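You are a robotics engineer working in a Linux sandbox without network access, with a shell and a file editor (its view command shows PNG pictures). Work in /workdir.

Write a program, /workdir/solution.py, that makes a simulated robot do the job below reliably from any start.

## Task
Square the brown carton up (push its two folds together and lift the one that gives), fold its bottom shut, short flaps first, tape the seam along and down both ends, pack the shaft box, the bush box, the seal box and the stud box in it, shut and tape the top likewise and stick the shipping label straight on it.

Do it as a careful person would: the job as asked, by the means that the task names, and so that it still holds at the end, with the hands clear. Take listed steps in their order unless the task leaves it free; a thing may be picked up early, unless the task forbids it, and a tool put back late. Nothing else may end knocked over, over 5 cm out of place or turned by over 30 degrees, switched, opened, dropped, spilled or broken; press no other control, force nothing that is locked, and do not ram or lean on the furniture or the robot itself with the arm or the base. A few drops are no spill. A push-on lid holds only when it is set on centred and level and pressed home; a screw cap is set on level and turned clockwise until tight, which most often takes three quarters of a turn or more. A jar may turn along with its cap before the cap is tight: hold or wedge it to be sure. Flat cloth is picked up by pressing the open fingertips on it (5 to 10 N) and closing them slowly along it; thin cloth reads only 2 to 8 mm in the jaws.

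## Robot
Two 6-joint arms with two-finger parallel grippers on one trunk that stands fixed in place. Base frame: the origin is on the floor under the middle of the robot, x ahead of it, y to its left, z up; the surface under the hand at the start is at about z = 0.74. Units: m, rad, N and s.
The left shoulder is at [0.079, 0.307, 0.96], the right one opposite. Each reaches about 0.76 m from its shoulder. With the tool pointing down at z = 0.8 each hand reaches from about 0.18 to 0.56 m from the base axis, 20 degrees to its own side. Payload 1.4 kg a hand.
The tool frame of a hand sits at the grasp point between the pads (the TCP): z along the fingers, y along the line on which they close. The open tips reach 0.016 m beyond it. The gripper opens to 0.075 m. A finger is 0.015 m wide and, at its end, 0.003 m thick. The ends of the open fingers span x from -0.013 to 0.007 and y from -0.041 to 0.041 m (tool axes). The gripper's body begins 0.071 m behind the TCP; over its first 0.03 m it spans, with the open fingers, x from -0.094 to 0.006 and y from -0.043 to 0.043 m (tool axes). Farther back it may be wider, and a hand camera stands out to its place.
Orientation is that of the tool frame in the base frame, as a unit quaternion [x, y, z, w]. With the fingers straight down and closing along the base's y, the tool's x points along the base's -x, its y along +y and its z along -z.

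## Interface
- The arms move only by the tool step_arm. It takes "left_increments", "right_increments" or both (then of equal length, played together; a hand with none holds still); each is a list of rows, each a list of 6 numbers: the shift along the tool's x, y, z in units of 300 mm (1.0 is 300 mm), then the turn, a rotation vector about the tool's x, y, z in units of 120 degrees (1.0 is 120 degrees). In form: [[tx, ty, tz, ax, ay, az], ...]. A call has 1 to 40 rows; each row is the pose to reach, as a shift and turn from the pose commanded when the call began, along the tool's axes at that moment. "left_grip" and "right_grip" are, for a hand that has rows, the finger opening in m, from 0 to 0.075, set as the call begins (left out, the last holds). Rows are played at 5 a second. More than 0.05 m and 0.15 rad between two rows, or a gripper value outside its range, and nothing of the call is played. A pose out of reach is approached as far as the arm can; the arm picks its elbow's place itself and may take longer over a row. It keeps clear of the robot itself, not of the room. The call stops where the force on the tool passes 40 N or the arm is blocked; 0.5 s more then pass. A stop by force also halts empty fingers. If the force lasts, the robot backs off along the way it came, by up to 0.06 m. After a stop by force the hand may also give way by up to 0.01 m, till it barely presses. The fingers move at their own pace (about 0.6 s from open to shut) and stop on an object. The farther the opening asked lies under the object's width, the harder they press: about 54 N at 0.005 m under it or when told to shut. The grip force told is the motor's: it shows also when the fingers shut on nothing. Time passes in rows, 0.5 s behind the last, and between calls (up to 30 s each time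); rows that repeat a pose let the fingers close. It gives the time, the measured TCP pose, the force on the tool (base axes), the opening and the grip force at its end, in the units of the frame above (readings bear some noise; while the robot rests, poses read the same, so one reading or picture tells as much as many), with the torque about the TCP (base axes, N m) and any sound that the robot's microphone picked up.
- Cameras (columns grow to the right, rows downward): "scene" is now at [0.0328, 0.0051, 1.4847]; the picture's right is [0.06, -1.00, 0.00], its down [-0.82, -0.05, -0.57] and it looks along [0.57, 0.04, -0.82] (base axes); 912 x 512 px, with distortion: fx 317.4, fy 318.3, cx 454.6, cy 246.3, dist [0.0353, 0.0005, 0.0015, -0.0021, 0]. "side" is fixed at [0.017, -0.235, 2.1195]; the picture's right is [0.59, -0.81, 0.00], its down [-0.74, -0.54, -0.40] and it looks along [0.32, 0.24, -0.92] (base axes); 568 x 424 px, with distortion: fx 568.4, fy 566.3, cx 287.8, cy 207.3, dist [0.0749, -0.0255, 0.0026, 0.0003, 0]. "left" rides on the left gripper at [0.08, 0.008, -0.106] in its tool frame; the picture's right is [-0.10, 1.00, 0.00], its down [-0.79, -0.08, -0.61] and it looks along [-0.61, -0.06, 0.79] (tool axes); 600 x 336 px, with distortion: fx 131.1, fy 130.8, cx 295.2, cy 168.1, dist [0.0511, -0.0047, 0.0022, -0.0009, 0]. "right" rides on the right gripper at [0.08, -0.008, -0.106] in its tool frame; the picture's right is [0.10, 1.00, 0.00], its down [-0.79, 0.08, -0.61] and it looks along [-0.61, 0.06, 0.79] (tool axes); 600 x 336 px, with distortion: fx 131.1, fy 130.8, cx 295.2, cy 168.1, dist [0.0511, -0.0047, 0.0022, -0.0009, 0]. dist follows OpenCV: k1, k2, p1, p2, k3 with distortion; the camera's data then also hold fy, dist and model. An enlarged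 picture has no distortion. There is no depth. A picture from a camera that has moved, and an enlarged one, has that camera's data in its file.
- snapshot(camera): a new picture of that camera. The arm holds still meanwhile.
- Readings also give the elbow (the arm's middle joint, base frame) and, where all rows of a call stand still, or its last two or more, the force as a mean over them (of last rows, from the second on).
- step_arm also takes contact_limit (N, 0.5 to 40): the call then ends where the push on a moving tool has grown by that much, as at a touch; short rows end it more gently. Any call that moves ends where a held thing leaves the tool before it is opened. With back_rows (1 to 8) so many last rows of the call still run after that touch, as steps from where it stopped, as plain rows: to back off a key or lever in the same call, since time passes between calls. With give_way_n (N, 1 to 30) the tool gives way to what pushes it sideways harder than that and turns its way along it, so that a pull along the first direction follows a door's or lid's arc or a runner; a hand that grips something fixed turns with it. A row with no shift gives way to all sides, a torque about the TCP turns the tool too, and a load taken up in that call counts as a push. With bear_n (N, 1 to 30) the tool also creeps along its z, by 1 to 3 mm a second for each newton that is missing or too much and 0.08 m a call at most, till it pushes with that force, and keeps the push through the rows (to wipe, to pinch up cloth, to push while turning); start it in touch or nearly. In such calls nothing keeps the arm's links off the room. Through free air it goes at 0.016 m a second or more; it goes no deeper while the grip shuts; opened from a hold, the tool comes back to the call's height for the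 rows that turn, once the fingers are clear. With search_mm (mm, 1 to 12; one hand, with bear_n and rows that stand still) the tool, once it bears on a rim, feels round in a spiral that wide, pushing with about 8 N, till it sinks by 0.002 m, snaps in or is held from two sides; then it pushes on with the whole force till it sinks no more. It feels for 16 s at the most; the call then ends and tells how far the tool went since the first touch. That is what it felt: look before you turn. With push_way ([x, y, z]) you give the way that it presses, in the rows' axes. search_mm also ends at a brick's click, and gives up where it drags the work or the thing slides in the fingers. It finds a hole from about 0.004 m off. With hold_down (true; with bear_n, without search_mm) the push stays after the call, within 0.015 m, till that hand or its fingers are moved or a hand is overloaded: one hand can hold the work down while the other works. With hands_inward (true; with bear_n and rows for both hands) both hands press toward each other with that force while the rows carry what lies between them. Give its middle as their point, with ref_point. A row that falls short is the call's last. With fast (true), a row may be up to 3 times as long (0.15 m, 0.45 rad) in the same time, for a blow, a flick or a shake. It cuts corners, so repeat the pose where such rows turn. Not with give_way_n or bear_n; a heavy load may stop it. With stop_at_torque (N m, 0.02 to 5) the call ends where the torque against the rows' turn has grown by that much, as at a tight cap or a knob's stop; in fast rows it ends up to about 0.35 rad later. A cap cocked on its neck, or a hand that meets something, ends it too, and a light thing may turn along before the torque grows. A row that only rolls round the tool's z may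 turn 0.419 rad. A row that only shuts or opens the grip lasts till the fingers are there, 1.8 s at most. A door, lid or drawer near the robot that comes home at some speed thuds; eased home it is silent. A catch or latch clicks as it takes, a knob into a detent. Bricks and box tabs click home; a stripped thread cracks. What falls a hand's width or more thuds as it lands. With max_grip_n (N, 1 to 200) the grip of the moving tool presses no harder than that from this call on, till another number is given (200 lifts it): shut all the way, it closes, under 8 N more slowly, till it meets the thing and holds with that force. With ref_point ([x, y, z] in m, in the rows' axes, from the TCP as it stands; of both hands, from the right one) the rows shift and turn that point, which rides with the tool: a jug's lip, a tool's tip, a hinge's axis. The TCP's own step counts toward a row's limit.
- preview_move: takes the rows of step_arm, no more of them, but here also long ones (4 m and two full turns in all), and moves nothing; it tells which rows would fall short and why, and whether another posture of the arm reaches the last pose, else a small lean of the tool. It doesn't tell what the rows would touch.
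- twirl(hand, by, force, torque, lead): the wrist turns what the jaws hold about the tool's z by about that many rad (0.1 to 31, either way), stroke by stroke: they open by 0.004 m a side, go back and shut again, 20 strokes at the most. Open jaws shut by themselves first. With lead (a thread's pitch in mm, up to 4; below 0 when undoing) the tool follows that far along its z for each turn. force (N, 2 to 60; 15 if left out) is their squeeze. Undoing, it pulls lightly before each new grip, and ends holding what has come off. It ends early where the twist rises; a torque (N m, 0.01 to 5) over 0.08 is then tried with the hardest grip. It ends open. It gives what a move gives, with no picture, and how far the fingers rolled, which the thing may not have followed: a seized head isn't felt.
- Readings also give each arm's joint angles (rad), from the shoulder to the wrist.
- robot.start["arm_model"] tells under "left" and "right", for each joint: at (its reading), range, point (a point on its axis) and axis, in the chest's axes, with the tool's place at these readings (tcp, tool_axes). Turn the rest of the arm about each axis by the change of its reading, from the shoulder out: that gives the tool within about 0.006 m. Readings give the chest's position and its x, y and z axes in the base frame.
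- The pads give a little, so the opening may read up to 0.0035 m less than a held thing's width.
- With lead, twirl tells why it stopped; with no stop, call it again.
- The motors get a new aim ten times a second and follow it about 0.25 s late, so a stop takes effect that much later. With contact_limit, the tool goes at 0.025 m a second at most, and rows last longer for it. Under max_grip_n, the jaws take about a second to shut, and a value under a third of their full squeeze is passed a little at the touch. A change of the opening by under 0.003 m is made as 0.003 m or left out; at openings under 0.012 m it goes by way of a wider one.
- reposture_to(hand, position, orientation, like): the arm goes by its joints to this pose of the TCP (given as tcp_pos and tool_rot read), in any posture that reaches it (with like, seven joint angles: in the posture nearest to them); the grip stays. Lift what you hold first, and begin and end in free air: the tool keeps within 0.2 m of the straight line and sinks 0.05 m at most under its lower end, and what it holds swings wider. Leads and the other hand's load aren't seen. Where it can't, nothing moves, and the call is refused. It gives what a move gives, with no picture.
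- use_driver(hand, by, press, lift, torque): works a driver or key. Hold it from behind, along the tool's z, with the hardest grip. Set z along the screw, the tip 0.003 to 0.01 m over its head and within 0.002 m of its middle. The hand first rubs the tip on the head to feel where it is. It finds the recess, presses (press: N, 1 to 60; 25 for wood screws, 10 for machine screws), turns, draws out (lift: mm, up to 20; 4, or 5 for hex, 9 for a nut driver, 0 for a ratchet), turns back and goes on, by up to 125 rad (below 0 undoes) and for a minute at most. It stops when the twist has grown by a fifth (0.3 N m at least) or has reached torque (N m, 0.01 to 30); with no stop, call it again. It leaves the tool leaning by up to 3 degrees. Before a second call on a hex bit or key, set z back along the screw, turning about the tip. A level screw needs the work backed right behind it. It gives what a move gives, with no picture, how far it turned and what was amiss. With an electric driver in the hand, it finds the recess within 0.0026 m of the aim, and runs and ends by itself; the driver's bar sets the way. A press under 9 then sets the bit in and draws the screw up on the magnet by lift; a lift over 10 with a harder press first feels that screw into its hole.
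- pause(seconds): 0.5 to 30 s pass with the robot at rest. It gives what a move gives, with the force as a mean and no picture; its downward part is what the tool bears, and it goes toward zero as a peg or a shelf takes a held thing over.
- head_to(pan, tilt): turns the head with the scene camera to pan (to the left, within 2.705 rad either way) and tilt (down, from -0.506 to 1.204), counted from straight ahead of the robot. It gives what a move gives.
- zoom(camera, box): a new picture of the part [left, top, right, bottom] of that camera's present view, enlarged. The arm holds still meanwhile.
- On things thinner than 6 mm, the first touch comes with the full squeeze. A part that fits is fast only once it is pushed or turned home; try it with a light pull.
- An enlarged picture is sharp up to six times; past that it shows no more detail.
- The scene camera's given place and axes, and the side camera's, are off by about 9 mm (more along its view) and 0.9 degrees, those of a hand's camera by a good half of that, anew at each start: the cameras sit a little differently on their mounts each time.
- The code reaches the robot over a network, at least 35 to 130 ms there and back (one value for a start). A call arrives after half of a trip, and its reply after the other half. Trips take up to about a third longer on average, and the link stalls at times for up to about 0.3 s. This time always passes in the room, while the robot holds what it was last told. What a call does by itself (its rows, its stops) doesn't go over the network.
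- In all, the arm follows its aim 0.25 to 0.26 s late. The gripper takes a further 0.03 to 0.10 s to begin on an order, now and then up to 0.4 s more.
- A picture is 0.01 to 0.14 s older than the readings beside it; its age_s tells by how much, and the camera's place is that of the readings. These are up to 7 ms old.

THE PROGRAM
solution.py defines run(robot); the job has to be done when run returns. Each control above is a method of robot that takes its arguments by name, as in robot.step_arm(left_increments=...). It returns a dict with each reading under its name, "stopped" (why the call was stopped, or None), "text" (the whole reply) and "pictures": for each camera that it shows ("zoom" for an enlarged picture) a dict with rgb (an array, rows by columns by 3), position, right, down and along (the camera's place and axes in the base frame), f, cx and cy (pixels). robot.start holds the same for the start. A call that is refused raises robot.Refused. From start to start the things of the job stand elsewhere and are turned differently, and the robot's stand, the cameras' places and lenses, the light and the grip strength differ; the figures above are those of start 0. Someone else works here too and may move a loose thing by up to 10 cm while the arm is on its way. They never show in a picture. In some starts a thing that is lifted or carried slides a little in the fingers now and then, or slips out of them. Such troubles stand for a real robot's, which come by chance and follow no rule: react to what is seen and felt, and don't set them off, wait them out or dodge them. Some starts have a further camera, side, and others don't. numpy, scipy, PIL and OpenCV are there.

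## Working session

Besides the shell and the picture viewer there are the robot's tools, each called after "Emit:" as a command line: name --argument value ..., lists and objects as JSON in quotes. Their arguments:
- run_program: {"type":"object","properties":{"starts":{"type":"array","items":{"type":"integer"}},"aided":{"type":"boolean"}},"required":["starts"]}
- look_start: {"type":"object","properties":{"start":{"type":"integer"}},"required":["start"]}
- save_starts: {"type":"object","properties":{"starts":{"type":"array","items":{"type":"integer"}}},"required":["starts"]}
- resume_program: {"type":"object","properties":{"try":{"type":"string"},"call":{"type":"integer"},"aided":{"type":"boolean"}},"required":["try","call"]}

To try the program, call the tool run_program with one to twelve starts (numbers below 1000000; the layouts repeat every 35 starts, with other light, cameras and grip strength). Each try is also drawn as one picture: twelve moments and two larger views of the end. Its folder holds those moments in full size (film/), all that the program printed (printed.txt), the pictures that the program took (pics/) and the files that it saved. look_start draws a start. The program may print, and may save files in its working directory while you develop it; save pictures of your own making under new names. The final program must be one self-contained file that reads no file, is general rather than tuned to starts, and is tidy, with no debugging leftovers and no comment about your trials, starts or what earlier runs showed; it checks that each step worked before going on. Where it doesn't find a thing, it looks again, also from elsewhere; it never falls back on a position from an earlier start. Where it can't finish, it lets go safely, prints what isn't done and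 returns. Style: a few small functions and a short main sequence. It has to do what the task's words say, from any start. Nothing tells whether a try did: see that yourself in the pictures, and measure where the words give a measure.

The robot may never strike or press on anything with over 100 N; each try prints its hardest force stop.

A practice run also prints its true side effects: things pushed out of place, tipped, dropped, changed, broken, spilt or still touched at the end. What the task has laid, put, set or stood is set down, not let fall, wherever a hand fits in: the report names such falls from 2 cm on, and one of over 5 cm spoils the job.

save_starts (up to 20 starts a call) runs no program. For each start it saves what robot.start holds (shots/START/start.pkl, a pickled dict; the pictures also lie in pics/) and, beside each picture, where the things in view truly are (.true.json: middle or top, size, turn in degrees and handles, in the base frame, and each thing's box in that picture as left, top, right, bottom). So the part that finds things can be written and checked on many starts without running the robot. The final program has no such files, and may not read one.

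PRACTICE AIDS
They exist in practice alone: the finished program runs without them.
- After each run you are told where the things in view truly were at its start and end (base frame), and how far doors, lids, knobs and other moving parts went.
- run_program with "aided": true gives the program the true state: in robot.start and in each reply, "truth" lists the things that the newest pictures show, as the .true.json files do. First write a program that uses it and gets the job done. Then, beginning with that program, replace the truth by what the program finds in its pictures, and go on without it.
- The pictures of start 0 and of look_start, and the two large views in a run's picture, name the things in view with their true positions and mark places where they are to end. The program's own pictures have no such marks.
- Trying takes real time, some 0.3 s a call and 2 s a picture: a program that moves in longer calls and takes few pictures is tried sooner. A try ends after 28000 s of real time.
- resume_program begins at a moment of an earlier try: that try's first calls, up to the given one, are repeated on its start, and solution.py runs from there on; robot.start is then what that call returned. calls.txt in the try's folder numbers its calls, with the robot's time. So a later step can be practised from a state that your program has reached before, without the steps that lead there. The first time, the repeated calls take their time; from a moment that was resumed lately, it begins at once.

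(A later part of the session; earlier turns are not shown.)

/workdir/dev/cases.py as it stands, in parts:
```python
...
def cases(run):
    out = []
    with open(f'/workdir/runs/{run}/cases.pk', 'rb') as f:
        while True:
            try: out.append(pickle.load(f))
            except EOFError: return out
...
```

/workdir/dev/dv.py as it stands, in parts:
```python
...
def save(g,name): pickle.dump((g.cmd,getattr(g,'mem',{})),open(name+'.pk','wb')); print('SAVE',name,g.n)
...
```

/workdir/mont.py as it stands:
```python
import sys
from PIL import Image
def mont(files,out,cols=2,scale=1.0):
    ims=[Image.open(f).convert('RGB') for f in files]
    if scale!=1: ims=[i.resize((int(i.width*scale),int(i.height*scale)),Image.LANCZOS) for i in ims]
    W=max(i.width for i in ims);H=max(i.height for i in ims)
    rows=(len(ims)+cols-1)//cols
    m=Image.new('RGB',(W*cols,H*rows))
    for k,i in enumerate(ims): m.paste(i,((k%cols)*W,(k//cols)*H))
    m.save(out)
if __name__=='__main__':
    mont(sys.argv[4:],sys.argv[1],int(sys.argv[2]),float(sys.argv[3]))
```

```bash
cd /workdir && cat dev/aid.py dev/debug.py dev/x_fetch.py dev/cases.py dev/ed.py dev/st.sh dev/tr.sh build.py
```

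```text
# ---- aided perception
def truth(rig, snap=True, at=None, radius=0.2):
    seen = rig.__dict__.setdefault('seen', {})
    t = {x['name'].replace('brown carton ', ''): x for x in rig.now.get('truth', [])}
    if any('wall' in k for k in t):
        for k in [k for k in seen if 'wall' in k]: del seen[k]
    seen.update(t)
    return seen
_plain = Rig.call
def _keeping(self, name, **k):
    truth(self); r = _plain(self, name, **k); truth(self); return r
Rig.call = _keeping
def true_tube(t):
    est = []
    for k in ('left wall', 'right wall', 'back wall'):
        if k not in t: continue
        x = t[k]; c = np.array(x['centre']); a = unit(x['axis']); d = c - x['pivot']; d = unit(d - (d @ a) * a)
        if k == 'back wall': s = 180 - x['now']; l = d; w = turn(a, s - 180) @ l; c = c - 0.087 * w
        else: s = x['now']; w = d if k == 'right wall' else -d; l = turn(a, 180 - s) @ w; c = c + 0.122 * l * (1 if k == 'right wall' else -1)
        est.append(np.r_[c, a, l, w, s])
    if not est: return None
    e = np.mean(est, 0); return dict(c=e[:3], a=unit(e[3:6]), l=unit(e[6:9]), w=unit(e[9:12]), s=e[12])
def need(rig, test, at=None, radius=0.2):
    for n in range(2):
        t = truth(rig, True, at, radius)
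        if test(t): return t
        rig.retire()
    raise Trouble('not seen')
def true_pose(x): return flat(*x['centre'][:2], x['yaw'], x['foot_top_z'][0])
def survey(rig):
    rig.blocks['table'] = [block(pose(), [0.15, -1, 0.6], [1.2, 1, 0.82])]
    truth(rig, False); rig.retire()
    for pan, tilt in ((0.7, 1.2), (-0.7, 1.2), (0, 0.65), (0, 1.2), (0, 1.05)):
        rig.call('head_to', pan=pan, tilt=tilt); look(rig); keep_case(rig, f'head {pan} {tilt}', rig.wide)
        if (pan, tilt) == (0, 1.2):
            for k, p in enumerate(([0.16, 0.41], [0.16, -0.41], [-0.03, 0], [-0.07, 0.41], [-0.07, -0.41])): case(rig, f'plate{k}', np.r_[p, 0.89], 0.09)
    find_table(rig, View(rig.now['pictures']['scene']))
    t = rig.seen
    lb = t['shipping label']; F = flat(*lb['centre'][:2], lb['yaw'] + 90) @ pose([0.026, 0, 0]); note(rig, 'feeder', F); find_label(rig)
    rig.places['gun home'] = find_gun(rig); find_carton(rig, 'flat')
    for name in BOXES: find_box(rig, name)
def find_gun(rig):
    t = truth(rig, True, rig.places['gun'][:3, 3] if 'gun' in rig.places else rig.seen['red tape gun']['centre'], 0.08)
    case(rig, 'gun', t['red tape gun']['centre'], 0.18); log('gun', t['red tape gun']['centre'], t['red tape gun']['yaw'], t['red tape gun']['tilt'])
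    return note(rig, 'gun', true_pose(t['red tape gun'])) if 'red tape gun' in t else rig.places['gun']
def find_box(rig, name):
    t = truth(rig, True, rig.places[name][:3, 3] if name in rig.places else rig.seen[name]['centre'], 0.1)
    if name in t:
        log(name, t[name]['centre'], t[name]['yaw'], t[name]['tilt'])
        if np.linalg.norm(np.subtract(t[name]['centre'], rig.__dict__.setdefault('boxed', {}).get(name, 0))) > 0.004: case(rig, name, t[name]['centre'], 0.13); rig.boxed[name] = t[name]['centre']
    return note(rig, name, true_pose(t[name])) if name in t else rig.places[name]
def flaps(t): return ' '.join(f"{''.join(w[0] for w in k.split())}={x['now']:.0f}" for k, x in sorted(t.items()) if 'now' in x and abs(x['now']) > 2)
def find_carton(rig, shape):
    t = need(rig, true_tube, rig.places['carton'][:3, 3] + 0.07 * Z if 'carton' in rig.places else None); f = true_tube(t); yaw = np.degrees(np.arctan2(-f['l'][0], f['l'][1]))
    C = flat(*f['c'][:2], yaw)
    if shape == 'flat': C = C @ pose([0, 0.087, 0])
    case(rig, shape, C[:3, 3] + 0.08 * Z, 0.25)
    log('carton', shape, C[:2, 3], round(f['c'][2], 3), round(yaw, 1), flaps(t))
    end = shape.split()[0]; upright = abs(f['a'][2]) > 0.97
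    if shape != 'flat' and (abs(f['s'] - 90) > 14 or upright != (shape != 'lying')): raise Trouble('carton in a wrong state')
    if end in CREASE:
        a = find_flaps(rig, C, end)
        if abs(f['c'][2] - TABLE - CREASE[end] + DEPTH) > 0.012: raise Trouble('carton at a wrong height')
        if min(a['far'], a['near']) < {'open': -20, 'ajar': 30, 'shut': 80}[shape.split()[1]]: raise Trouble('flaps wrong')
    return note(rig, 'carton', C, shape)
def find_flaps(rig, C, end):
    t = truth(rig); out = {}
    for k, x in t.items():
        if k.endswith(end + ' flap'):
            p = put(np.linalg.inv(C), x['pivot'])
            if p[2] > 0.05: out[('left' if p[1] > 0 else 'right') if k[0] in 'lr' else ('far' if p[0] > 0 else 'near')] = x['now']
    return {k: out.get(k, 0) for k in ('left', 'right', 'far', 'near')}
def find_packed(rig, C, name):
    case(rig, 'packed', put(C, 0.05 * Z), 0.2); t = truth(rig)
    for n in BOXES: log('  in', n, put(np.linalg.inv(C), t[n]['centre']), round(wrap(t[n]['yaw'] - yaw_of(C), 180)), t[n]['tilt'])
def find_shear(rig, C):
    f = true_tube(truth(rig))
    if f and f['s'] > 35 and inspect.stack(0)[1].function == 'square_up': case(rig, 'shear', f['c'], 0.25)
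    return round(f['s'], 1) if f else -1
def true_gun(rig):
    G = rig.at('right') @ np.linalg.inv(TAPING_GRASP)
    x = truth(rig, True, put(G, ROLLER), 0.1).get('red tape gun')
    if not x: return None
    c = put(G, [0, 0, 0.029]); h = put(G, [-0.0935, -0.0168, 0.029])
    R = Rotation.align_vectors([np.subtract(x['handles'][0], x['centre']), G[:3, 2]], [h - c, G[:3, 2]], weights=[100, 0.001])[0].as_matrix()
    return np.array(x['centre']) + R @ (put(G, ROLLER) - c), put(G, ROLLER)
def find_roller(rig, guess):
    case(rig, 'roller', guess, 0.11); p = true_gun(rig)[0]; ray = unit(p - rig.wide['position'])
    return axes(ray, Z).T[:2], p
def turn_report(rig, stage):
    f = true_tube(truth(rig)); C, p, a = stage
    return f and (put(np.linalg.inv(C), f['c']), round(f['s']), 'axis', C[:3, :3].T @ f['a'], [put(np.linalg.inv(C), tip_of(rig.at(h))) - p for h in HANDS])
def tape_shot(rig, C, end): case(rig, 'taped', put(C, CREASE[end] * Z), 0.17)
def roller_report(rig, C, end):
    g = true_gun(rig); t = truth(rig, False); f = true_tube(t)
    if g is None: return ''
    mm = lambda p: ((put(np.linalg.inv(C), p) - (CREASE[end] + 0.0035) * Z) * 1000).round().astype(int).tolist()
    return f"true {mm(g[0])} read {mm(g[1])} box {mm(f['c'])[:2] if f else ''}"
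def case(rig, name, point, radius):
    look(rig, np.asarray(point, float), radius)
    keep_case(rig, name, rig.now['pictures']['zoom'])
def keep_case(rig, name, picture):
    with open('cases.pk', 'ab') as f: pickle.dump((name, rig.n, picture, dict(rig.seen), {h: (rig.at(h), rig.opening(h)) for h in HANDS}), f)
def find_label(rig):
    x = truth(rig)['shipping label']; case(rig, 'feeder', x['centre'], 0.12); rig.places['label'] = flat(*x['centre'][:2], x['yaw'] + 90, 0.815); return rig.places['label']
def find_held_label(rig, P):
    case(rig, 'label', P[:3, 3], 0.13); x = truth(rig)['shipping label']; log('label', x['centre'], x['yaw'], x['tilt'], x['foot_top_z']); return flat(*x['centre'][:2], x['yaw'] + 90, P[2, 3])

import inspect
SNAP = {'slide_box', 'bend', 'Stroke', 'roll', 'hold_down', 'pack', 'take_label', 'press_label'}
_traced = Rig.call
def _trace(self, name, **k):
    r = _traced(self, name, **k)
    if name not in ('step_arm', 'pause'): return r
    who = [f.function for f in inspect.stack(0)[1:12] if f.function not in ('call', 'play', 'move', '<lambda>', '<genexpr>', 'run', '<module>')]
    t = {x['name'].replace('brown carton ', ''): x for x in r.get('truth', [])}; f = true_tube(t) or true_tube(self.seen)
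    C = flat(*f['c'][:2], np.degrees(np.arctan2(-f['l'][0], f['l'][1]))) if f else pose()
    mm = lambda p: np.round(np.asarray(p) * 1000).astype(int).tolist()
    hands = ' '.join(f"{h[0].upper()}{mm(put(np.linalg.inv(C), tip_of(self.at(h))))}F{np.round(C[:3, :3].T @ self.force(h)).astype(int).tolist()}o{1000 * self.opening(h):.0f}" for h in HANDS if h + '_increments' in k or name == 'pause')
    things = ' '.join(f"{n[:4]}{mm(t[n]['centre'])}/{t[n]['yaw']:.0f}/{t[n]['tilt']}" for n in (*BOXES, 'shipping label', 'red tape gun') if n in t and np.linalg.norm(np.subtract(t[n]['centre'], self.__dict__.setdefault('was', {}).get(n, 0))) > 0.0015 and not self.was.update({n: t[n]['centre']}))
    print(self.n, f"{r['time']:.0f}", '<'.join(who[:3]), f"C{mm(f['c']) if f else ''}/{yaw_of(C):.0f}/{np.degrees(np.arccos(min(1, abs(f['a'][2])))) if f else 0:.0f}", flaps({a: b for a, b in t.items() if a[:2] != 'le' or 'flap' in a if a[:7] != 'right w'}), hands, things, r.get('heard') or '', (r['stopped'] or '')[:70], file=open('t.txt', 'a'))
    if SNAP & set(who[:3]) and 'travel' not in who and self.n - getattr(self, 'snapped', 0) > 2:
        hand = 'right' if 'roll' in who or 'take_label' in who else 'left'
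        point = tip_of(self.at(hand)) if {'slide_box', 'take_label', 'press_label'} & set(who) else put(C, [0, 0, f['c'][2] - TABLE + 0.05])
        keep = self.now.get('truth'); case(self, 'snap', point, 0.2); self.snapped = self.n
    return r
Rig.call = _trace


# ---- development only
import pickle, time, traceback
from PIL import Image
np.set_printoptions(precision=3, suppress=True, linewidth=200)
T0 = time.time()
def log(*a): print(*a, file=open('o.txt', 'a'))
def shot(rig, name, camera='scene'):
    Image.fromarray(rig.call('snapshot', camera=camera)['pictures'][camera]['rgb']).save(name + '.png')
_call = Rig.call
def call(self, name, **k):
    self.n = getattr(self, 'n', 0) + 1; r = _call(self, name, **k)
    short = [v for a, v in r.items() if 'out of reach' in a]
    if r.get('stopped') or short: log('  STOP', self.n, str(r['stopped'])[:100], [x[:100] for x in short])
    return r
Rig.call = call
def run(robot):
    global STEPS
    rig = Rig(robot); states = {}
    if 'choose' in globals(): STEPS = choose(rig) or STEPS
    if FROM:
        states = {k: v for k, v in pickle.load(open(f'/workdir/runs/{FROM}/steps.pk', 'rb')).items() if k <= FIRST}
        state = pickle.loads(states[FIRST]); state['now'].update(rig.now); rig.__dict__.update(state)
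    def keep(i):
        states[i] = pickle.dumps({**{k: v for k, v in rig.__dict__.items() if k != 'robot'}, 'now': {k: v for k, v in rig.now.items() if k not in ('pictures', 'text')}})
        pickle.dump(states, open('steps.pk', 'wb'))
    for i, (name, step) in list(enumerate(STEPS))[FIRST:LAST + 1]:
        keep(i); log(f'== {i} {name}: call {getattr(rig, "n", 0)} t {rig.now["time"]:.0f} cpu {time.process_time():.0f} real {time.time() - T0:.0f}')
        try: step(rig)
        except Exception:
            log(traceback.format_exc()[-900:]); shot(rig, 'fail'); return
    keep(i + 1); log(f'== {i + 1} end: call {rig.n} t {rig.now["time"]:.0f} real {time.time() - T0:.0f}')
    if 'extra' in globals(): extra(rig)
IDS = {0: (0.715, 0.474), 1: (0.628, 0.256), 2: (0.681, 0.296), 3: (0.618, 0.419), 4: (0.514, 0.372), 5: (0.657, 0.217), 6: (0.479, 0.432), 7: (0.678, 0.203), 8: (0.653, 0.43), 9: (0.573, 0.331), 10: (0.731, 0.395), 11: (0.6, 0.187), 12: (0.474, 0.52), 13: (0.656, 0.513), 14: (0.576, 0.382), 15: (0.595, 0.473), 16: (0.575, 0.201), 17: (0.651, 0.368), 18: (0.563, 0.183), 19: (0.605, 0.214), 20: (0.662, 0.332), 21: (0.704, 0.321), 22: (0.412, 0.265), 23: (0.738, 0.358), 24: (0.559, 0.278), 25: (0.53, 0.38), 26: (0.72, 0.479), 27: (0.393, 0.534), 28: (0.616, 0.397), 29: (0.576, 0.41), 30: (0.654, 0.459), 31: (0.648, 0.315), 32: (0.541, 0.229), 33: (0.555, 0.318), 34: (0.573, 0.582)}
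def layout(rig):
    c = truth(rig)['shaft box']['centre'][:2]; return min(IDS, key=lambda s: np.hypot(*np.subtract(IDS[s], c)))

def fetch(rig):
    choose_places(rig); place_flat(rig)
    for name in BOXES:
        try:
            for _ in range(4):
                if packing_grasps(rig, name, find_box(rig, name)): break
                shift_box(rig, name, work_space(rig))
            else: log('FETCH FAILED', name)
        except Trouble as e: log('FETCH', name, e)
def choose(rig):
    if layout(rig) in (0, 1, 10, 13, 23, 26, 5): return STEPS[:2] + (('fetch', fetch),) + STEPS[3:]
import pickle, sys, glob
from PIL import Image
def cases(run):
    out = []
    with open(f'/workdir/runs/{run}/cases.pk', 'rb') as f:
        while True:
            try: out.append(pickle.load(f))
            except EOFError: return out
if __name__ == '__main__':
    files = []
    for a in sys.argv[1:]:
        run, calls = a.split(':')
        for c in cases(run):
            if str(c[1]) in calls.split(',') or c[0] in calls.split(','):
                fn = f'/tmp/c_{run}_{c[1]}.png'; Image.fromarray(c[2]['rgb']).save(fn); files.append(fn)
    print(' '.join(files))
K, B, T, S, J = (f'/workdir/src/{n}.py' for n in ('a_kin', 'b_rig', 'c_things', 'd_see', 'e_job'))
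def sub(f, a, b):
    s = open(f).read(); assert s.count(a) == 1, (a, s.count(a)); open(f, 'w').write(s.replace(a, b))
def cut(f, start, stop, new=''):
    s = open(f).read(); assert s.count(start) == 1, (start, s.count(start)); i = s.index(start); k = s.index(stop, i + len(start)) if stop else len(s)
    open(f, 'w').write(s[:i] + new + s[k:])
#!/bin/bash
for d in /workdir/runs/$1_start*; do echo "${d##*_}: $(grep '^==' $d/o.txt | tail -1 | cut -c4-80) | $(grep -E 'Trouble:|Error|Refused' $d/o.txt | tail -1 | cut -c1-100) | stops $(grep -c STOP $d/o.txt)"; done
#!/bin/bash
# tr.sh RUN START FROM TO
awk -v a=$3 -v b=$4 '$1>=a && $1<=b' /workdir/runs/$1_start$2/t.txt | sed -E 's/<_run_code//; s/<_run_module_as_main//; s/bend_long_flaps/BL/; s/fold_long_flaps/FL/; s/fold_short_flaps/FS/; s/square_up/SQ/; s/, /,/g; s/insist<//; s/ +$//' | cut -c1-${5:-170}
"""build.py final | [aid] [RUN FIRST] [to LAST] [+file]"""
import sys, glob, pickle, re
a = sys.argv[1:]
parts = sorted(glob.glob('/workdir/src/*.py'))
text = lambda fs: ''.join(open(f).read() for f in fs)
if a == ['final']:
    s = re.sub(r'^ *log\(.*\n', '', text(parts), flags=re.M)
else:
    extra = [x[1:] for x in a if x[0] == '+']; a = [x for x in a if x[0] != '+']
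    aid = 'aid' in a; a = [x for x in a if x != 'aid']; last = 99
    if 'to' in a: last = int(a[a.index('to') + 1]); a = a[:a.index('to')]
    run = (a[0] if '_' in a[0] else glob.glob(f'/workdir/runs/{int(a[0]):03d}_*')[0].split('/')[-1]) if a else None; first = int(a[1]) if a else 0
    k = next(i for i, f in enumerate(parts) if 'e_job' in f)
    s = text(parts[:k] + ['/workdir/dev/aid.py'] * aid + parts[k:] + ['/workdir/dev/debug.py'] + extra) + f'FROM, FIRST, LAST = {run!r}, {first}, min({last}, len(STEPS) - 1)\n'
    if run: print(run, 'call', pickle.loads(pickle.load(open(f'/workdir/runs/{run}/steps.pk', 'rb'))[first])['n'])
open('/workdir/solution.py', 'w').write(s); compile(s, 'solution.py', 'exec')
```

```bash
cd /workdir && nproc && dev/st.sh 078 && dev/tr.sh 078 19 267 330 200
```

```text
2
start1: 8 turning it upright: call 305 t 485 cpu 19 real 2489 | <run_path>.Trouble: the carton could not be slid into place | stops 0
start10: 1 readying the tape gun: call 26 t 18 cpu 1 real 106 | <run_path>.Trouble: a place is out of reach | stops 1
start12: 3 squaring the carton: call 95 t 152 cpu 11 real 778 | <run_path>.Trouble: the carton is not square | stops 6
start14: 8 turning it upright: call 352 t 512 cpu 19 real 2703 | <run_path>.Trouble: the carton could not be slid into place | stops 28
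start19: 8 turning it upright: call 267 t 411 cpu 16 real 2011 | <run_path>.Trouble: the carton could not be slid into place | stops 0
start21: 0 looking over the table: call 0 t 0 cpu 0 real 0 | KeyError: 'red tape gun' | stops 0
start24: 2 clearing the table: call 60 t 83 cpu 3 real 442 | <run_path>.Trouble: the boxes could not be moved out of the way | stops 19
start26: 8 turning it upright: call 331 t 507 cpu 22 real 2401 | <run_path>.Trouble: the carton could not be slid into place | stops 0
start34: 1 readying the tape gun: call 26 t 17 cpu 1 real 115 | <run_path>.Trouble: the tape gun could not be taken | stops 0
start4: 8 turning it upright: call 431 t 592 cpu 21 real 3120 | <run_path>.Trouble: the carton could not be slid into place | stops 36
start7: 8 turning it upright: call 324 t 486 cpu 22 real 2353 | <run_path>.Trouble: the carton could not be slid into place | stops 1
start8: 8 turning it upright: call 289 t 481 cpu 19 real 2363 | <run_path>.Trouble: the carton could not be slid into place | stops 0
268 420 travel<set_down<park_gun C[434,-27,876]/55/0  R[-443,-332,71]F[-1,1,3]o22 red [406,-598,831]/-177/10
269 422 travel<set_down<park_gun C[434,-27,876]/55/0  R[-460,-306,39]F[-1,1,3]o22 red [377,-596,797]/177/2
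270 423 track<set_down<park_gun C[434,-27,876]/55/0  R[-461,-307,16]F[-1,1,3]o22 red [377,-596,775]/177/2
271 423 track<set_down<park_gun C[434,-27,876]/55/0  R[-465,-301,16]F[-1,1,5]o22 red [370,-597,776]/177/1
272 425 set_down<park_gun<upend C[434,-27,876]/55/0  R[-465,-301,8]F[0,0,0]o22 red [369,-596,769]/177/0
273 427 grip<release<set_down C[434,-27,876]/55/0  R[-464,-302,8]F[0,0,-1]o52
274 428 shift<set_down<park_gun C[434,-27,876]/55/0  R[-463,-301,68]F[0,0,2]o52
276 433 travel<drag<slide_shut C[434,-27,876]/55/0 bbf=90 bw=92 fbf=90 lbf=98 rbf=96 L[0,81,228]F[0,0,1]o0
277 438 travel<drag<slide_shut C[435,-26,876]/55/0 bbf=90 bw=92 fbf=90 lbf=98 rbf=96 R[-1,-81,227]F[0,0,1]o0
278 439 track<drag<slide_shut C[435,-26,876]/55/0 bbf=90 bw=92 fbf=90 lbf=98 rbf=96 L[-2,81,202]F[0,0,0]o0 R[-2,-81,199]F[0,0,1]o0
279 440 drag<slide_shut<upend C[435,-26,876]/55/0 bbf=90 bw=92 fbf=90 lbf=98 rbf=96 L[-1,82,194]F[0,-1,-2]o0 R[-2,-81,189]F[0,0,0]o0
280 445 drag<slide_shut<upend C[450,-4,876]/14/0 bbf=90 bw=92 fbf=90 lbf=98 rbf=96 L[13,82,193]F[3,0,-6]o0 R[-16,-72,188]F[-3,0,-3]o0
281 446 shift<drag<slide_shut C[450,-4,876]/14/0 bbf=90 bw=92 fbf=90 lbf=98 rbf=96 L[12,83,241]F[0,0,0]o0 R[-16,-74,240]F[0,0,0]o0
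283 448 travel<drag<slide_shut C[450,-4,876]/14/0 bbf=90 bw=92 fbf=90 lbf=98 rbf=96 L[-1,81,227]F[0,0,1]o0
284 449 travel<drag<slide_shut C[450,-4,876]/14/0 bbf=90 bw=92 fbf=90 lbf=98 rbf=96 R[-1,-81,230]F[0,0,0]o0
285 450 track<drag<slide_shut C[450,-4,876]/14/0 bbf=90 bw=92 fbf=90 lbf=98 rbf=96 L[1,80,202]F[0,0,0]o0 R[0,-79,203]F[0,0,0]o0
286 451 drag<slide_shut<upend C[450,-4,876]/14/0 bbf=90 bw=92 fbf=90 lbf=98 rbf=96 L[0,80,194]F[0,0,-1]o0 R[-1,-80,191]F[0,0,-1]o0
287 454 drag<slide_shut<upend C[451,-2,876]/10/0 bbf=90 bw=92 fbf=90 lbf=98 rbf=96 L[4,82,193]F[4,0,-6]o0 R[-9,-77,188]F[-3,0,-3]o0
288 455 shift<drag<slide_shut C[451,-2,876]/10/0 bbf=90 bw=92 fbf=90 lbf=98 rbf=96 L[3,82,242]F[0,0,0]o0 R[-8,-79,239]F[0,0,0]o0
290 456 travel<drag<slide_shut C[451,-2,876]/10/0 bbf=90 bw=92 fbf=90 lbf=98 rbf=96 L[0,81,227]F[0,0,1]o0
291 457 travel<drag<slide_shut C[451,-2,876]/10/0 bbf=90 bw=92 fbf=90 lbf=98 rbf=96 R[0,-80,231]F[0,0,0]o0
292 458 track<drag<slide_shut C[451,-2,876]/10/0 bbf=90 bw=92 fbf=90 lbf=98 rbf=96 L[0,80,201]F[0,0,0]o0 R[0,-80,202]F[0,0,0]o0
293 459 drag<slide_shut<upend C[451,-2,876]/10/0 bbf=90 bw=92 fbf=90 lbf=98 rbf=96 L[0,81,194]F[0,-1,-1]o0 R[-1,-78,190]F[0,0,0]o0
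294 462 drag<slide_shut<upend C[451,-2,876]/10/0 bbf=90 bw=92 fbf=90 lbf=98 rbf=96 L[4,84,192]F[4,-1,-6]o0 R[-11,-76,188]F[-3,0,-3]o0
295 464 shift<drag<slide_shut C[452,-2,876]/10/0 bbf=90 bw=92 fbf=90 lbf=98 rbf=96 L[3,82,244]F[0,0,0]o0 R[-10,-76,239]F[0,0,0]o0
297 465 travel<drag<slide_shut C[452,-2,876]/10/0 bbf=90 bw=92 fbf=90 lbf=98 rbf=96 L[0,81,226]F[0,0,1]o0
298 466 travel<drag<slide_shut C[452,-2,876]/10/0 bbf=90 bw=92 fbf=90 lbf=98 rbf=96 R[1,-78,230]F[0,0,0]o0
299 467 track<drag<slide_shut C[452,-2,876]/10/0 bbf=90 bw=92 fbf=90 lbf=98 rbf=96 L[0,81,200]F[0,0,1]o0 R[1,-79,202]F[0,0,0]o0
300 468 drag<slide_shut<upend C[452,-2,876]/10/0 bbf=90 bw=92 fbf=90 lbf=98 rbf=96 L[0,80,194]F[0,0,-1]o0 R[0,-80,189]F[0,0,0]o0
301 471 drag<slide_shut<upend C[452,-2,876]/10/0 bbf=90 bw=92 fbf=90 lbf=98 rbf=96 L[3,83,193]F[4,-1,-6]o0 R[-10,-77,188]F[-3,0,-3]o0
302 472 shift<drag<slide_shut C[452,-2,876]/10/0 bbf=90 bw=92 fbf=90 lbf=98 rbf=96 L[3,81,243]F[0,0,0]o0 R[-9,-77,238]F[0,0,0]o0
```

```bash
cd /workdir && for s in 7 8 1 26 4 14; do echo "--- $s"; grep -E '^(roll|hold|taped|carton bottom (ajar|shut))' runs/078_start$s/o.txt | sed -E 's/ read \[[^]]*\]//; s/, /,/g; s/  +/ /g; s/\[ /[/g; s/\. / /g' | cut -c1-135 | awk 'NR<=60' > /tmp/r$s.txt; wc -l /tmp/r$s.txt; done; cat /tmp/r7.txt
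```

```text
--- 7
47 /tmp/r7.txt
--- 8
46 /tmp/r8.txt
--- 1
45 /tmp/r1.txt
--- 26
45 /tmp/r26.txt
--- 4
47 /tmp/r4.txt
--- 14
47 /tmp/r14.txt
carton bottom ajar [0.454 -0.041] 0.876 58.7 bbf=53 bw=92 fbf=52 ftf=2 lbf=95 lw=88 rbf=95
hold -0.0033269670652334962 [0.352 0.007 -10.448] bbf=90 bw=92 fbf=89 ftf=2 lbf=95 lw=88 rbf=95
carton bottom shut [0.454 -0.041] 0.876 58.6 bbf=90 bw=92 fbf=89 ftf=2 lbf=95 lw=88 rbf=95
roll (-0.16,0.03,-3) (0,0) true [-9,-158,30] box [0,0] est [1 -161 31.] pull [-0.1 0 -0 ] 
roll (-0.163,-0.064,-3) (0,0) true [-5,-162,-54] box [2,-1] est [-1 -164 -58.] pull [0.9 -0.1 -1 ] 
roll (-0.163,-0.064,-3) (0,0) true [-1,-163,-57] box [2,-1] est [1 -164 -61.] pull [0.9 -0.1 -1.2] 
roll (-0.1365,-0.064,-3) (7,0) true [-6,-137,-67] box [3,0] est [-2 -130 -70.] pull [0.7 0.2 -0.5] 
roll (-0.1365,np.float64(-0.07478515490093585),-3) (7,0) true [-5,-137,-67] box [3,0] est [1 -136 -75.] pull [0.4 0 -0.3] 
roll (-0.1365,-0.035,-3) (7,0) true [-8,-135,-35] box [2,2] est [-2 -134 -44.] pull [-0.2 0.2 0.9] 
roll (-0.1365,-0.005,-3) (7,0) true [-7,-133,0] box [3,3] est [-2 -132 -8.] pull [-0.2 0.1 1.2] 
roll (-0.1365,0.028,-3) (0,0) true [4,-128,36] box [4,5] est [4 -137 34.] pull [-0.7 -0 0.8] 
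roll (-0.1365,0.028,-3) (0,0) true [3,-126,36] box [4,5] est [2 -139 33.] pull [-0.8 -0 0.4] 
roll (-0.1365,0.028,-3) (0,0) true [3,-126,36] box [4,5] est [2 -138 33.] pull [-0.8 -0.1 -0.1] 
roll (-0.109,0.028,-3) (0,0) true [-7,-103,31] box [4,5] est [-2 -110 24.] pull [-0.5 0.1 0.3] 
roll (-0.109,0.028,-3) (0,0) true [-5,-102,34] box [4,5] est [-1 -109 26.] pull [-0.6 0.1 0.5] 
roll (-0.109,0.0125,-3) (0,-7) true [-13,-91,11] box [4,5] est [-9 -98 0.] pull [1.9 -0.4 -1.3] 
roll (-0.109,0.0125,-3) (0,-7) true [-3,-105,10] box [4,5] est [-0 -107 12.] pull [1.9 -0.5 -0.1] 
roll (-0.08,0.0125,-6) (0,-7) true [4,-91,10] box [4,5] est [3 -91 11.] pull [0.8 0.1 0.8] rip
roll (-0.05,0.0125,-10) (0,-7) true [2,-55,11] box [4,5] est [2 -54 11.] pull [0.1 0.4 0.5] riprip
roll (-0.02,0.0125,-15) (0,-7) true [3,-22,10] box [4,5] est [1 -19 10.] pull [-0.1 0.3 0.1] ripriprip
hold -0.0025683768235299467 [-1.356 0.024 -12.26 ] bbf=90 bw=92 fbf=90 lbf=95 lw=88 rbf=95
carton bottom shut [0.452 -0.035] 0.876 60.2 bbf=90 bw=92 fbf=90 lbf=95 lw=88 rbf=95
roll (0.02,0.0125,-28) (0,-7) true [3,16,11] box [0,0] est [1 18 11.] pull [-0.7 0.6 0.4] ripripriprip
roll (0.05,0.0125,-40) (0,-7) true [0,43,12] box [0,0] est [-2 48 12.] pull [-0.3 0.7 -0.2] priprip,rip
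roll (0.08,0.0125,-48) (0,-7) true [3,78,10] box [0,0] est [1 79 14.] pull [-1.1 1.2 0.5] prip,riprip
roll (0.09,0.0125,-48) (0,-7) true [1,87,10] box [0,0] est [-0 89 13.] pull [-1.2 1.3 0.1] p,ripriprip
roll (0.09,0.0125,-48) (0,-7) true [3,89,10] box [0,0] est [0 90 13.] pull [-1.4 1.5 0.1] p,ripriprip
roll (0.113,0.0125,-48) (0,-7) true [-1,110,10] box [0,0] est [-1 111 13.] pull [-1.7 1.8 0.2] ripripriprip
roll (0.152,0.018,-48) (0,0) true [-1,163,2] box [0,0] est [-3 161 8.] pull [-0.5 0.5 0.2] ripripriprip
roll (0.152,0.018,-48) (0,0) true [0,158,10] box [0,0] est [-1 156 14.] pull [0.1 -0.1 0.1] ripripriprip
roll (0.152,0.018,-48) (0,0) true [1,155,12] box [0,0] est [0 152 17.] pull [0 -0.1 0.2] ripripriprip
roll (0.15,-0.013,-48) (0,0) true [3,153,-12] box [0,0] est [1 152 -7.] pull [1.4 -1.1 -1.1] ripripriprip
roll (0.15,-0.013,-48) (0,0) true [3,150,-16] box [0,0] est [2 150 -11.] pull [0.9 -0.8 -1 ] ripripriprip
roll (0.1365,-0.013,-48) (-7,0) true [-1,131,-14] box [3,-3] est [-5 125 -9.] pull [4.7 -2.2 -3.5] ripripriprip
roll (0.1365,np.float64(-0.005189969773851333),-48) (-7,0) true [4,132,-20] box [3,-3] est [3 136 -10.] pull [1.8 1.7 -1.5] ripripripri
roll (0.1365,-0.04,-48) (-7,0) true [8,133,-46] box [2,-4] est [3 134 -34.] pull [1.9 -0.1 -2 ] ripripriprip
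roll (0.1365,-0.04,-48) (-7,0) true [6,131,-48] box [2,-4] est [4 135 -38.] pull [0.6 0.7 -1.4] ripripriprip
roll (0.1365,-0.064,-48) (-7,0) true [4,129,-73] box [5,-6] est [-0 132 -62.] pull [1.7 -0.7 -2.2] ripripriprip
roll (0.1365,-0.064,-20) (-5,0) true [22,132,-46] box [9,-13] est [23 132 -36.] pull [0.9 -0.2 -3.4] ipripripsnap
roll (0.165,-0.055,-25) (0,0) true [2,163,-65] box [9,-13] est [4 168 -53.] pull [-1 0 0.6] ipripripsnap
roll (0.17,0.04,-35) (0,0) true [3,161,26] box [9,-13] est [0 168 40.] pull [-1.6 0.4 1 ] ipripripsnap
taped 11 1 bbf=90 bw=92 fbf=90 lbf=95 lw=88 rbf=95 None
carton bottom shut [0.468 -0.033] 0.876 66.0 bbf=90 bw=92 fbf=90 lbf=95 lw=88 rbf=95
carton bottom shut [0.471 -0.029] 0.876 65.6 bbf=90 fbf=90 lbf=95 rbf=95 rw=88
carton bottom shut [0.441 -0.005] 0.876 16.7 bbf=90 bw=92 fbf=90 lbf=95 lw=88 rbf=95 rw=88
carton bottom shut [0.445 -0.002] 0.876 10.9 bbf=90 bw=92 fbf=90 lbf=95 lw=88 rbf=95 rw=88
carton bottom shut [0.448 -0.002] 0.876 7.8 bbf=90 bw=92 fbf=90 lbf=95 lw=88 rbf=95 rw=88
```

```bash
cd /workdir && for s in 10 34; do echo "--- $s"; cut -c1-200 runs/078_start$s/o.txt | grep -v '^  File\|^    ' | head -30; dev/tr.sh 078 $s 20 80 200; done
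```

```text
--- 10
== 0 looking over the table: call 0 t 0 cpu 0 real 0
table 0.30800000000000016 [-0.642  0.654] leaflet 0.8000000000000006 -0.15399999999999936 0.270000000000001
gun [0.529, -0.251, 0.769] 2.0 0
carton flat [0.51  0.147] 0.748 -0.0 bw=178
shaft box [0.731, 0.395, 0.765] 176.0 0
bush box [0.737, 0.312, 0.757] 103.0 0
seal box [0.561, 0.39, 0.753] 114.0 0
stud box [0.436, 0.453, 0.754] 9.0 0
== 1 readying the tape gun: call 26 t 18 cpu 1 real 106
gun [0.529, -0.251, 0.769] 2.0 0
  STOP 33 stopped in row 5 (right hand): the held thing left the tool; the commanded pose is now the measured  []
gun [0.517, -0.226, 0.769] -9.0 0
Traceback (most recent call last):
<run_path>.Trouble: a place is out of reach

28 24 travel<pick<take_gun C[510,62,750]/0/90 bw=178 R[-31,-328,66]F[0,-1,-1]o52
29 25 track<pick<take_gun C[510,62,750]/0/90 bw=178 R[-30,-329,52]F[0,0,-1]o52
30 26 track<pick<take_gun C[510,62,750]/0/90 bw=178 R[-33,-330,20]F[1,-1,-6]o52
31 28 grip<pick<take_gun C[510,62,750]/0/90 bw=178 R[-34,-332,19]F[1,0,-5]o22 red [531,-250,770]/4/1
32 29 shift<pick<take_gun C[510,62,750]/0/90 bw=178 R[-46,-333,36]F[1,0,7]o22 red [521,-251,780]/4/3
33 30 travel<set_down<ready_gun C[510,60,748]/0/90 bw=178 R[-62,-224,53]F[-6,26,-3]o0 red [517,-226,769]/-9/0  stopped in row 5 (right hand): the held thing left the tool; the comma
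35 33 travel<set_down<ready_gun C[510,60,748]/0/90 bw=178 R[-116,-93,58]F[0,0,1]o0
36 34 track<set_down<ready_gun C[510,60,748]/0/90 bw=178 R[-113,-91,40]F[0,0,-2]o0
37 35 track<set_down<ready_gun C[510,60,748]/0/90 bw=178 R[-116,-93,35]F[0,0,-1]o0
38 36 set_down<ready_gun C[510,60,748]/0/90 bw=178 R[-113,-93,22]F[0,0,-1]o0
39 38 grip<release<set_down C[510,60,748]/0/90 bw=178 R[-113,-92,22]F[0,0,-1]o30
40 39 shift<set_down<ready_gun C[510,60,748]/0/90 bw=178 R[-114,-93,83]F[0,0,1]o30
--- 34
== 0 looking over the table: call 0 t 0 cpu 0 real 0
table 0.2200000000000001 [-0.534  0.778] leaflet 0.7200000000000005 0.08600000000000085 0.5260000000000012
gun [0.394, -0.146, 0.769] 0.0 0
carton flat [0.517 0.247] 0.748 1.7 bw=178
shaft box [0.573, 0.582, 0.765] 147.0 0
bush box [0.428, 0.486, 0.757] -124.0 0
seal box [0.309, 0.415, 0.753] -13.0 0
stud box [0.33, 0.513, 0.754] 50.0 0
== 1 readying the tape gun: call 26 t 17 cpu 1 real 115
gun [0.394, -0.146, 0.769] 0.0 0
gun [0.448, -0.008, 0.778] -46.0 2
gun [0.459, -0.004, 0.778] -51.0 2
gun [0.467, -0.002, 0.778] -56.0 2
Traceback (most recent call last):
<run_path>.Trouble: the tape gun could not be taken

28 22 travel<pick<take_gun C[519,162,750]/2/90 bw=178 R[-184,-319,66]F[0,0,-1]o52
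29 23 track<pick<take_gun C[519,162,750]/2/90 bw=178 R[-183,-319,51]F[0,0,-1]o52
30 25 track<pick<take_gun C[519,162,750]/2/90 bw=178 R[-188,-319,26]F[0,1,-12]o52
31 26 grip<pick<take_gun C[519,162,750]/2/90 bw=178 R[-187,-314,25]F[0,0,-11]o22 red [397,-155,769]/-1/1
32 28 shift<pick<take_gun C[519,162,750]/2/90 bw=178 R[-197,-316,49]F[1,0,7]o22 red [388,-158,788]/-2/3
33 30 travel<set_down<ready_gun C[520,160,749]/2/90 bw=178 R[-136,-113,52]F[1,-1,3]o22 red [444,-4,788]/-41/9
34 31 track<set_down<ready_gun C[520,160,749]/2/90 bw=178 R[-135,-113,47]F[1,1,-4]o22 red [444,-4,785]/-41/9
35 32 track<set_down<ready_gun C[520,160,749]/2/90 bw=178 R[-135,-112,46]F[2,2,-8]o22
36 33 set_down<ready_gun C[520,160,749]/2/90 bw=178 R[-136,-112,46]F[1,2,-9]o22
37 34 grip<release<set_down C[520,160,749]/2/90 bw=178 R[-132,-110,33]F[1,1,-4]o52 red [448,-8,778]/-46/2
38 36 shift<set_down<ready_gun C[520,160,749]/2/90 bw=178 R[-134,-110,92]F[0,0,2]o52
40 42 travel<pick<take_gun C[520,160,749]/2/90 bw=178 R[-113,-144,75]F[-1,1,-2]o52
41 43 track<pick<take_gun C[520,160,749]/2/90 bw=178 R[-112,-143,74]F[0,1,-6]o52
42 44 track<pick<take_gun C[520,160,749]/2/90 bw=178 R[-112,-143,69]F[4,2,-21]o51
43 46 grip<pick<take_gun C[520,160,749]/2/90 bw=178 R[-93,-125,70]F[2,1,-19]o0
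44 48 shift<pick<take_gun C[520,160,749]/2/90 bw=178 R[-92,-130,101]F[-1,0,1]o0
45 49 pick<take_gun<ready_gun C[520,160,749]/2/90 bw=178 R[-107,-130,62]F[3,1,-15]o0
46 50 grip<pick<take_gun C[520,160,749]/2/90 bw=178 R[-122,-148,64]F[5,2,-18]o74 red [459,-4,778]/-51/2
47 52 shift<pick<take_gun C[520,160,749]/2/90 bw=178 R[-122,-150,116]F[0,0,1]o75
48 58 travel<retire<take_gun C[520,160,749]/2/90  R[-343,-782,242]F[0,0,1]o75
50 65 travel<pick<take_gun C[520,160,749]/2/90 bw=178 R[-102,-136,75]F[-1,1,-2]o52
51 66 track<pick<take_gun C[520,160,749]/2/90 bw=178 R[-101,-135,73]F[1,1,-6]o52
52 67 track<pick<take_gun C[520,160,749]/2/90 bw=178 R[-100,-136,68]F[4,2,-21]o51
53 68 grip<pick<take_gun C[520,160,749]/2/90 bw=178 R[-81,-121,69]F[2,1,-18]o0 red [457,-4,778]/-51/2
54 70 shift<pick<take_gun C[520,160,749]/2/90 bw=178 R[-81,-125,101]F[0,0,1]o0
55 72 pick<take_gun<ready_gun C[520,160,749]/2/90 bw=178 R[-94,-124,62]F[3,1,-15]o0
56 73 grip<pick<take_gun C[520,160,749]/2/90 bw=178 R[-114,-142,64]F[5,2,-18]o74 red [467,-2,778]/-56/2
57 75 shift<pick<take_gun C[520,160,749]/2/90 bw=178 R[-112,-143,114]F[-1,0,2]o75
58 81 travel<retire<take_gun C[520,160,749]/2/90  R[-343,-784,242]F[0,0,1]o75
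60 88 travel<pick<take_gun C[520,160,749]/2/90 bw=178 R[-92,-128,75]F[0,0,-2]o51
61 88 track<pick<take_gun C[520,160,749]/2/90 bw=178 R[-91,-129,73]F[0,1,-6]o51
62 90 track<pick<take_gun C[520,160,749]/2/90 bw=178 R[-90,-128,68]F[4,2,-20]o51
63 91 grip<pick<take_gun C[520,160,749]/2/90 bw=178 R[-70,-115,69]F[2,1,-18]o0 red [465,-3,778]/-55/2
64 93 shift<pick<take_gun C[520,160,749]/2/90 bw=178 R[-68,-117,107]F[0,0,0]o0
65 94 pick<take_gun<ready_gun C[520,160,749]/2/90 bw=178 R[-83,-119,62]F[2,1,-14]o0
66 96 grip<pick<take_gun C[520,160,749]/2/90 bw=178 R[-104,-135,64]F[5,2,-17]o74 red [474,-2,778]/-61/2
67 98 shift<pick<take_gun C[520,160,749]/2/90 bw=178 R[-97,-129,122]F[-1,-1,-1]o75
68 104 travel<retire<take_gun C[520,160,749]/2/90  R[-342,-782,242]F[0,0,1]o75
```

```bash
cd /workdir && ls runs/078_start34/ runs/078_start34/film | head -40; cat runs/078_start34/calls.txt | sed -n 38,46p | cut -c1-200; cat runs/078_start34/printed.txt | tail -5 | cut -c1-600
```

```text
runs/078_start34/:
calls.txt
cases.pk
fail.png
film
film.png
o.txt
pics
printed.txt
solution.py
steps.pk
t.txt

runs/078_start34/film:
00_0s.png
01_11s.png
02_14s.png
03_17s.png
04_28s.png
05_42s.png
06_47s.png
07_65s.png
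08_81s.png
09_93s.png
10_104s.png
11_104s.png
38 36.0 s step_arm
39 36.1 s zoom
40 42.2 s step_arm
41 42.9 s step_arm
42 44.1 s step_arm
43 45.7 s step_arm
44 47.5 s step_arm
45 48.8 s step_arm
46 50.4 s step_arm
```

```bash
cd /workdir && python3 mont.py v/a.png 2 0.9 runs/078_start34/film/05_42s.png runs/078_start34/film/07_65s.png && python3 -c "
from PIL import Image; print(Image.open('/workdir/v/a.png').size)"
```

```text
(1152, 360)
```

View /workdir/v/a.png

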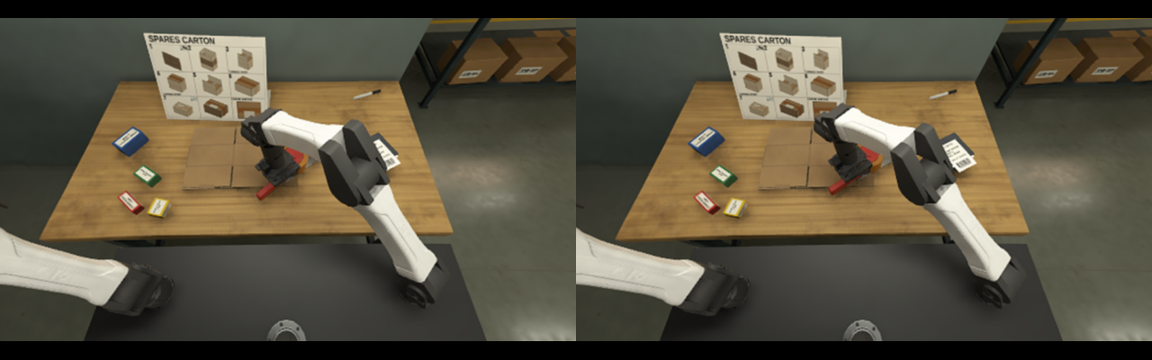

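```bash
cd /workdir && python3 -c "
from PIL import Image
im=[Image.open(f'runs/078_start34/film/{n}.png') for n in ('05_42s','06_47s')]; print(im[0].size)
w,h=im[0].size
o=Image.new('RGB',(1200,500))
for k,i in enumerate(im): o.paste(i.crop((int(w*.38),int(h*.27),int(w*.62),int(h*.62))).resize((600,500),Image.BICUBIC),(600*k,0))
o.save('v/a.png')"; python3 - <<'E'
import sys; sys.path.insert(0,'/workdir/dev')
from cases import cases
import numpy as np
np.set_printoptions(precision=3,suppress=True)
for c in cases('078_start34'):
    if c[0]=='gun': print(c[1], c[3]['red tape gun'], c[4]['right'][0][:3,3])
E
```

```text
(640, 400)
21 {'name': 'red tape gun', 'centre': [0.394, -0.146, 0.769], 'size': [0.307, 0.125, 0.058], 'yaw': 0.0, 'tilt': 0, 'foot_top_z': [0.74, 0.798], 'handles': [[0.301, -0.164, 0.769]]} [ 0.201 -0.631  0.998]
27 {'name': 'red tape gun', 'centre': [0.394, -0.146, 0.769], 'size': [0.307, 0.125, 0.058], 'yaw': 0.0, 'tilt': 0, 'foot_top_z': [0.74, 0.798], 'handles': [[0.301, -0.164, 0.769]]} [ 0.201 -0.631  0.998]
39 {'name': 'red tape gun', 'centre': [0.448, -0.008, 0.778], 'size': [0.307, 0.125, 0.058], 'yaw': -46.0, 'tilt': 2, 'foot_top_z': [0.744, 0.812], 'handles': [[0.371, 0.047, 0.779]]} [0.39  0.045 0.848]
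49 {'name': 'red tape gun', 'centre': [0.459, -0.004, 0.778], 'size': [0.307, 0.125, 0.058], 'yaw': -51.0, 'tilt': 2, 'foot_top_z': [0.743, 0.812], 'handles': [[0.387, 0.058, 0.78]]} [ 0.199 -0.63   0.998]
59 {'name': 'red tape gun', 'centre': [0.467, -0.002, 0.778], 'size': [0.307, 0.125, 0.058], 'yaw': -56.0, 'tilt': 2, 'foot_top_z': [0.743, 0.813], 'handles': [[0.4, 0.065, 0.78]]} [ 0.199 -0.632  0.998]
```

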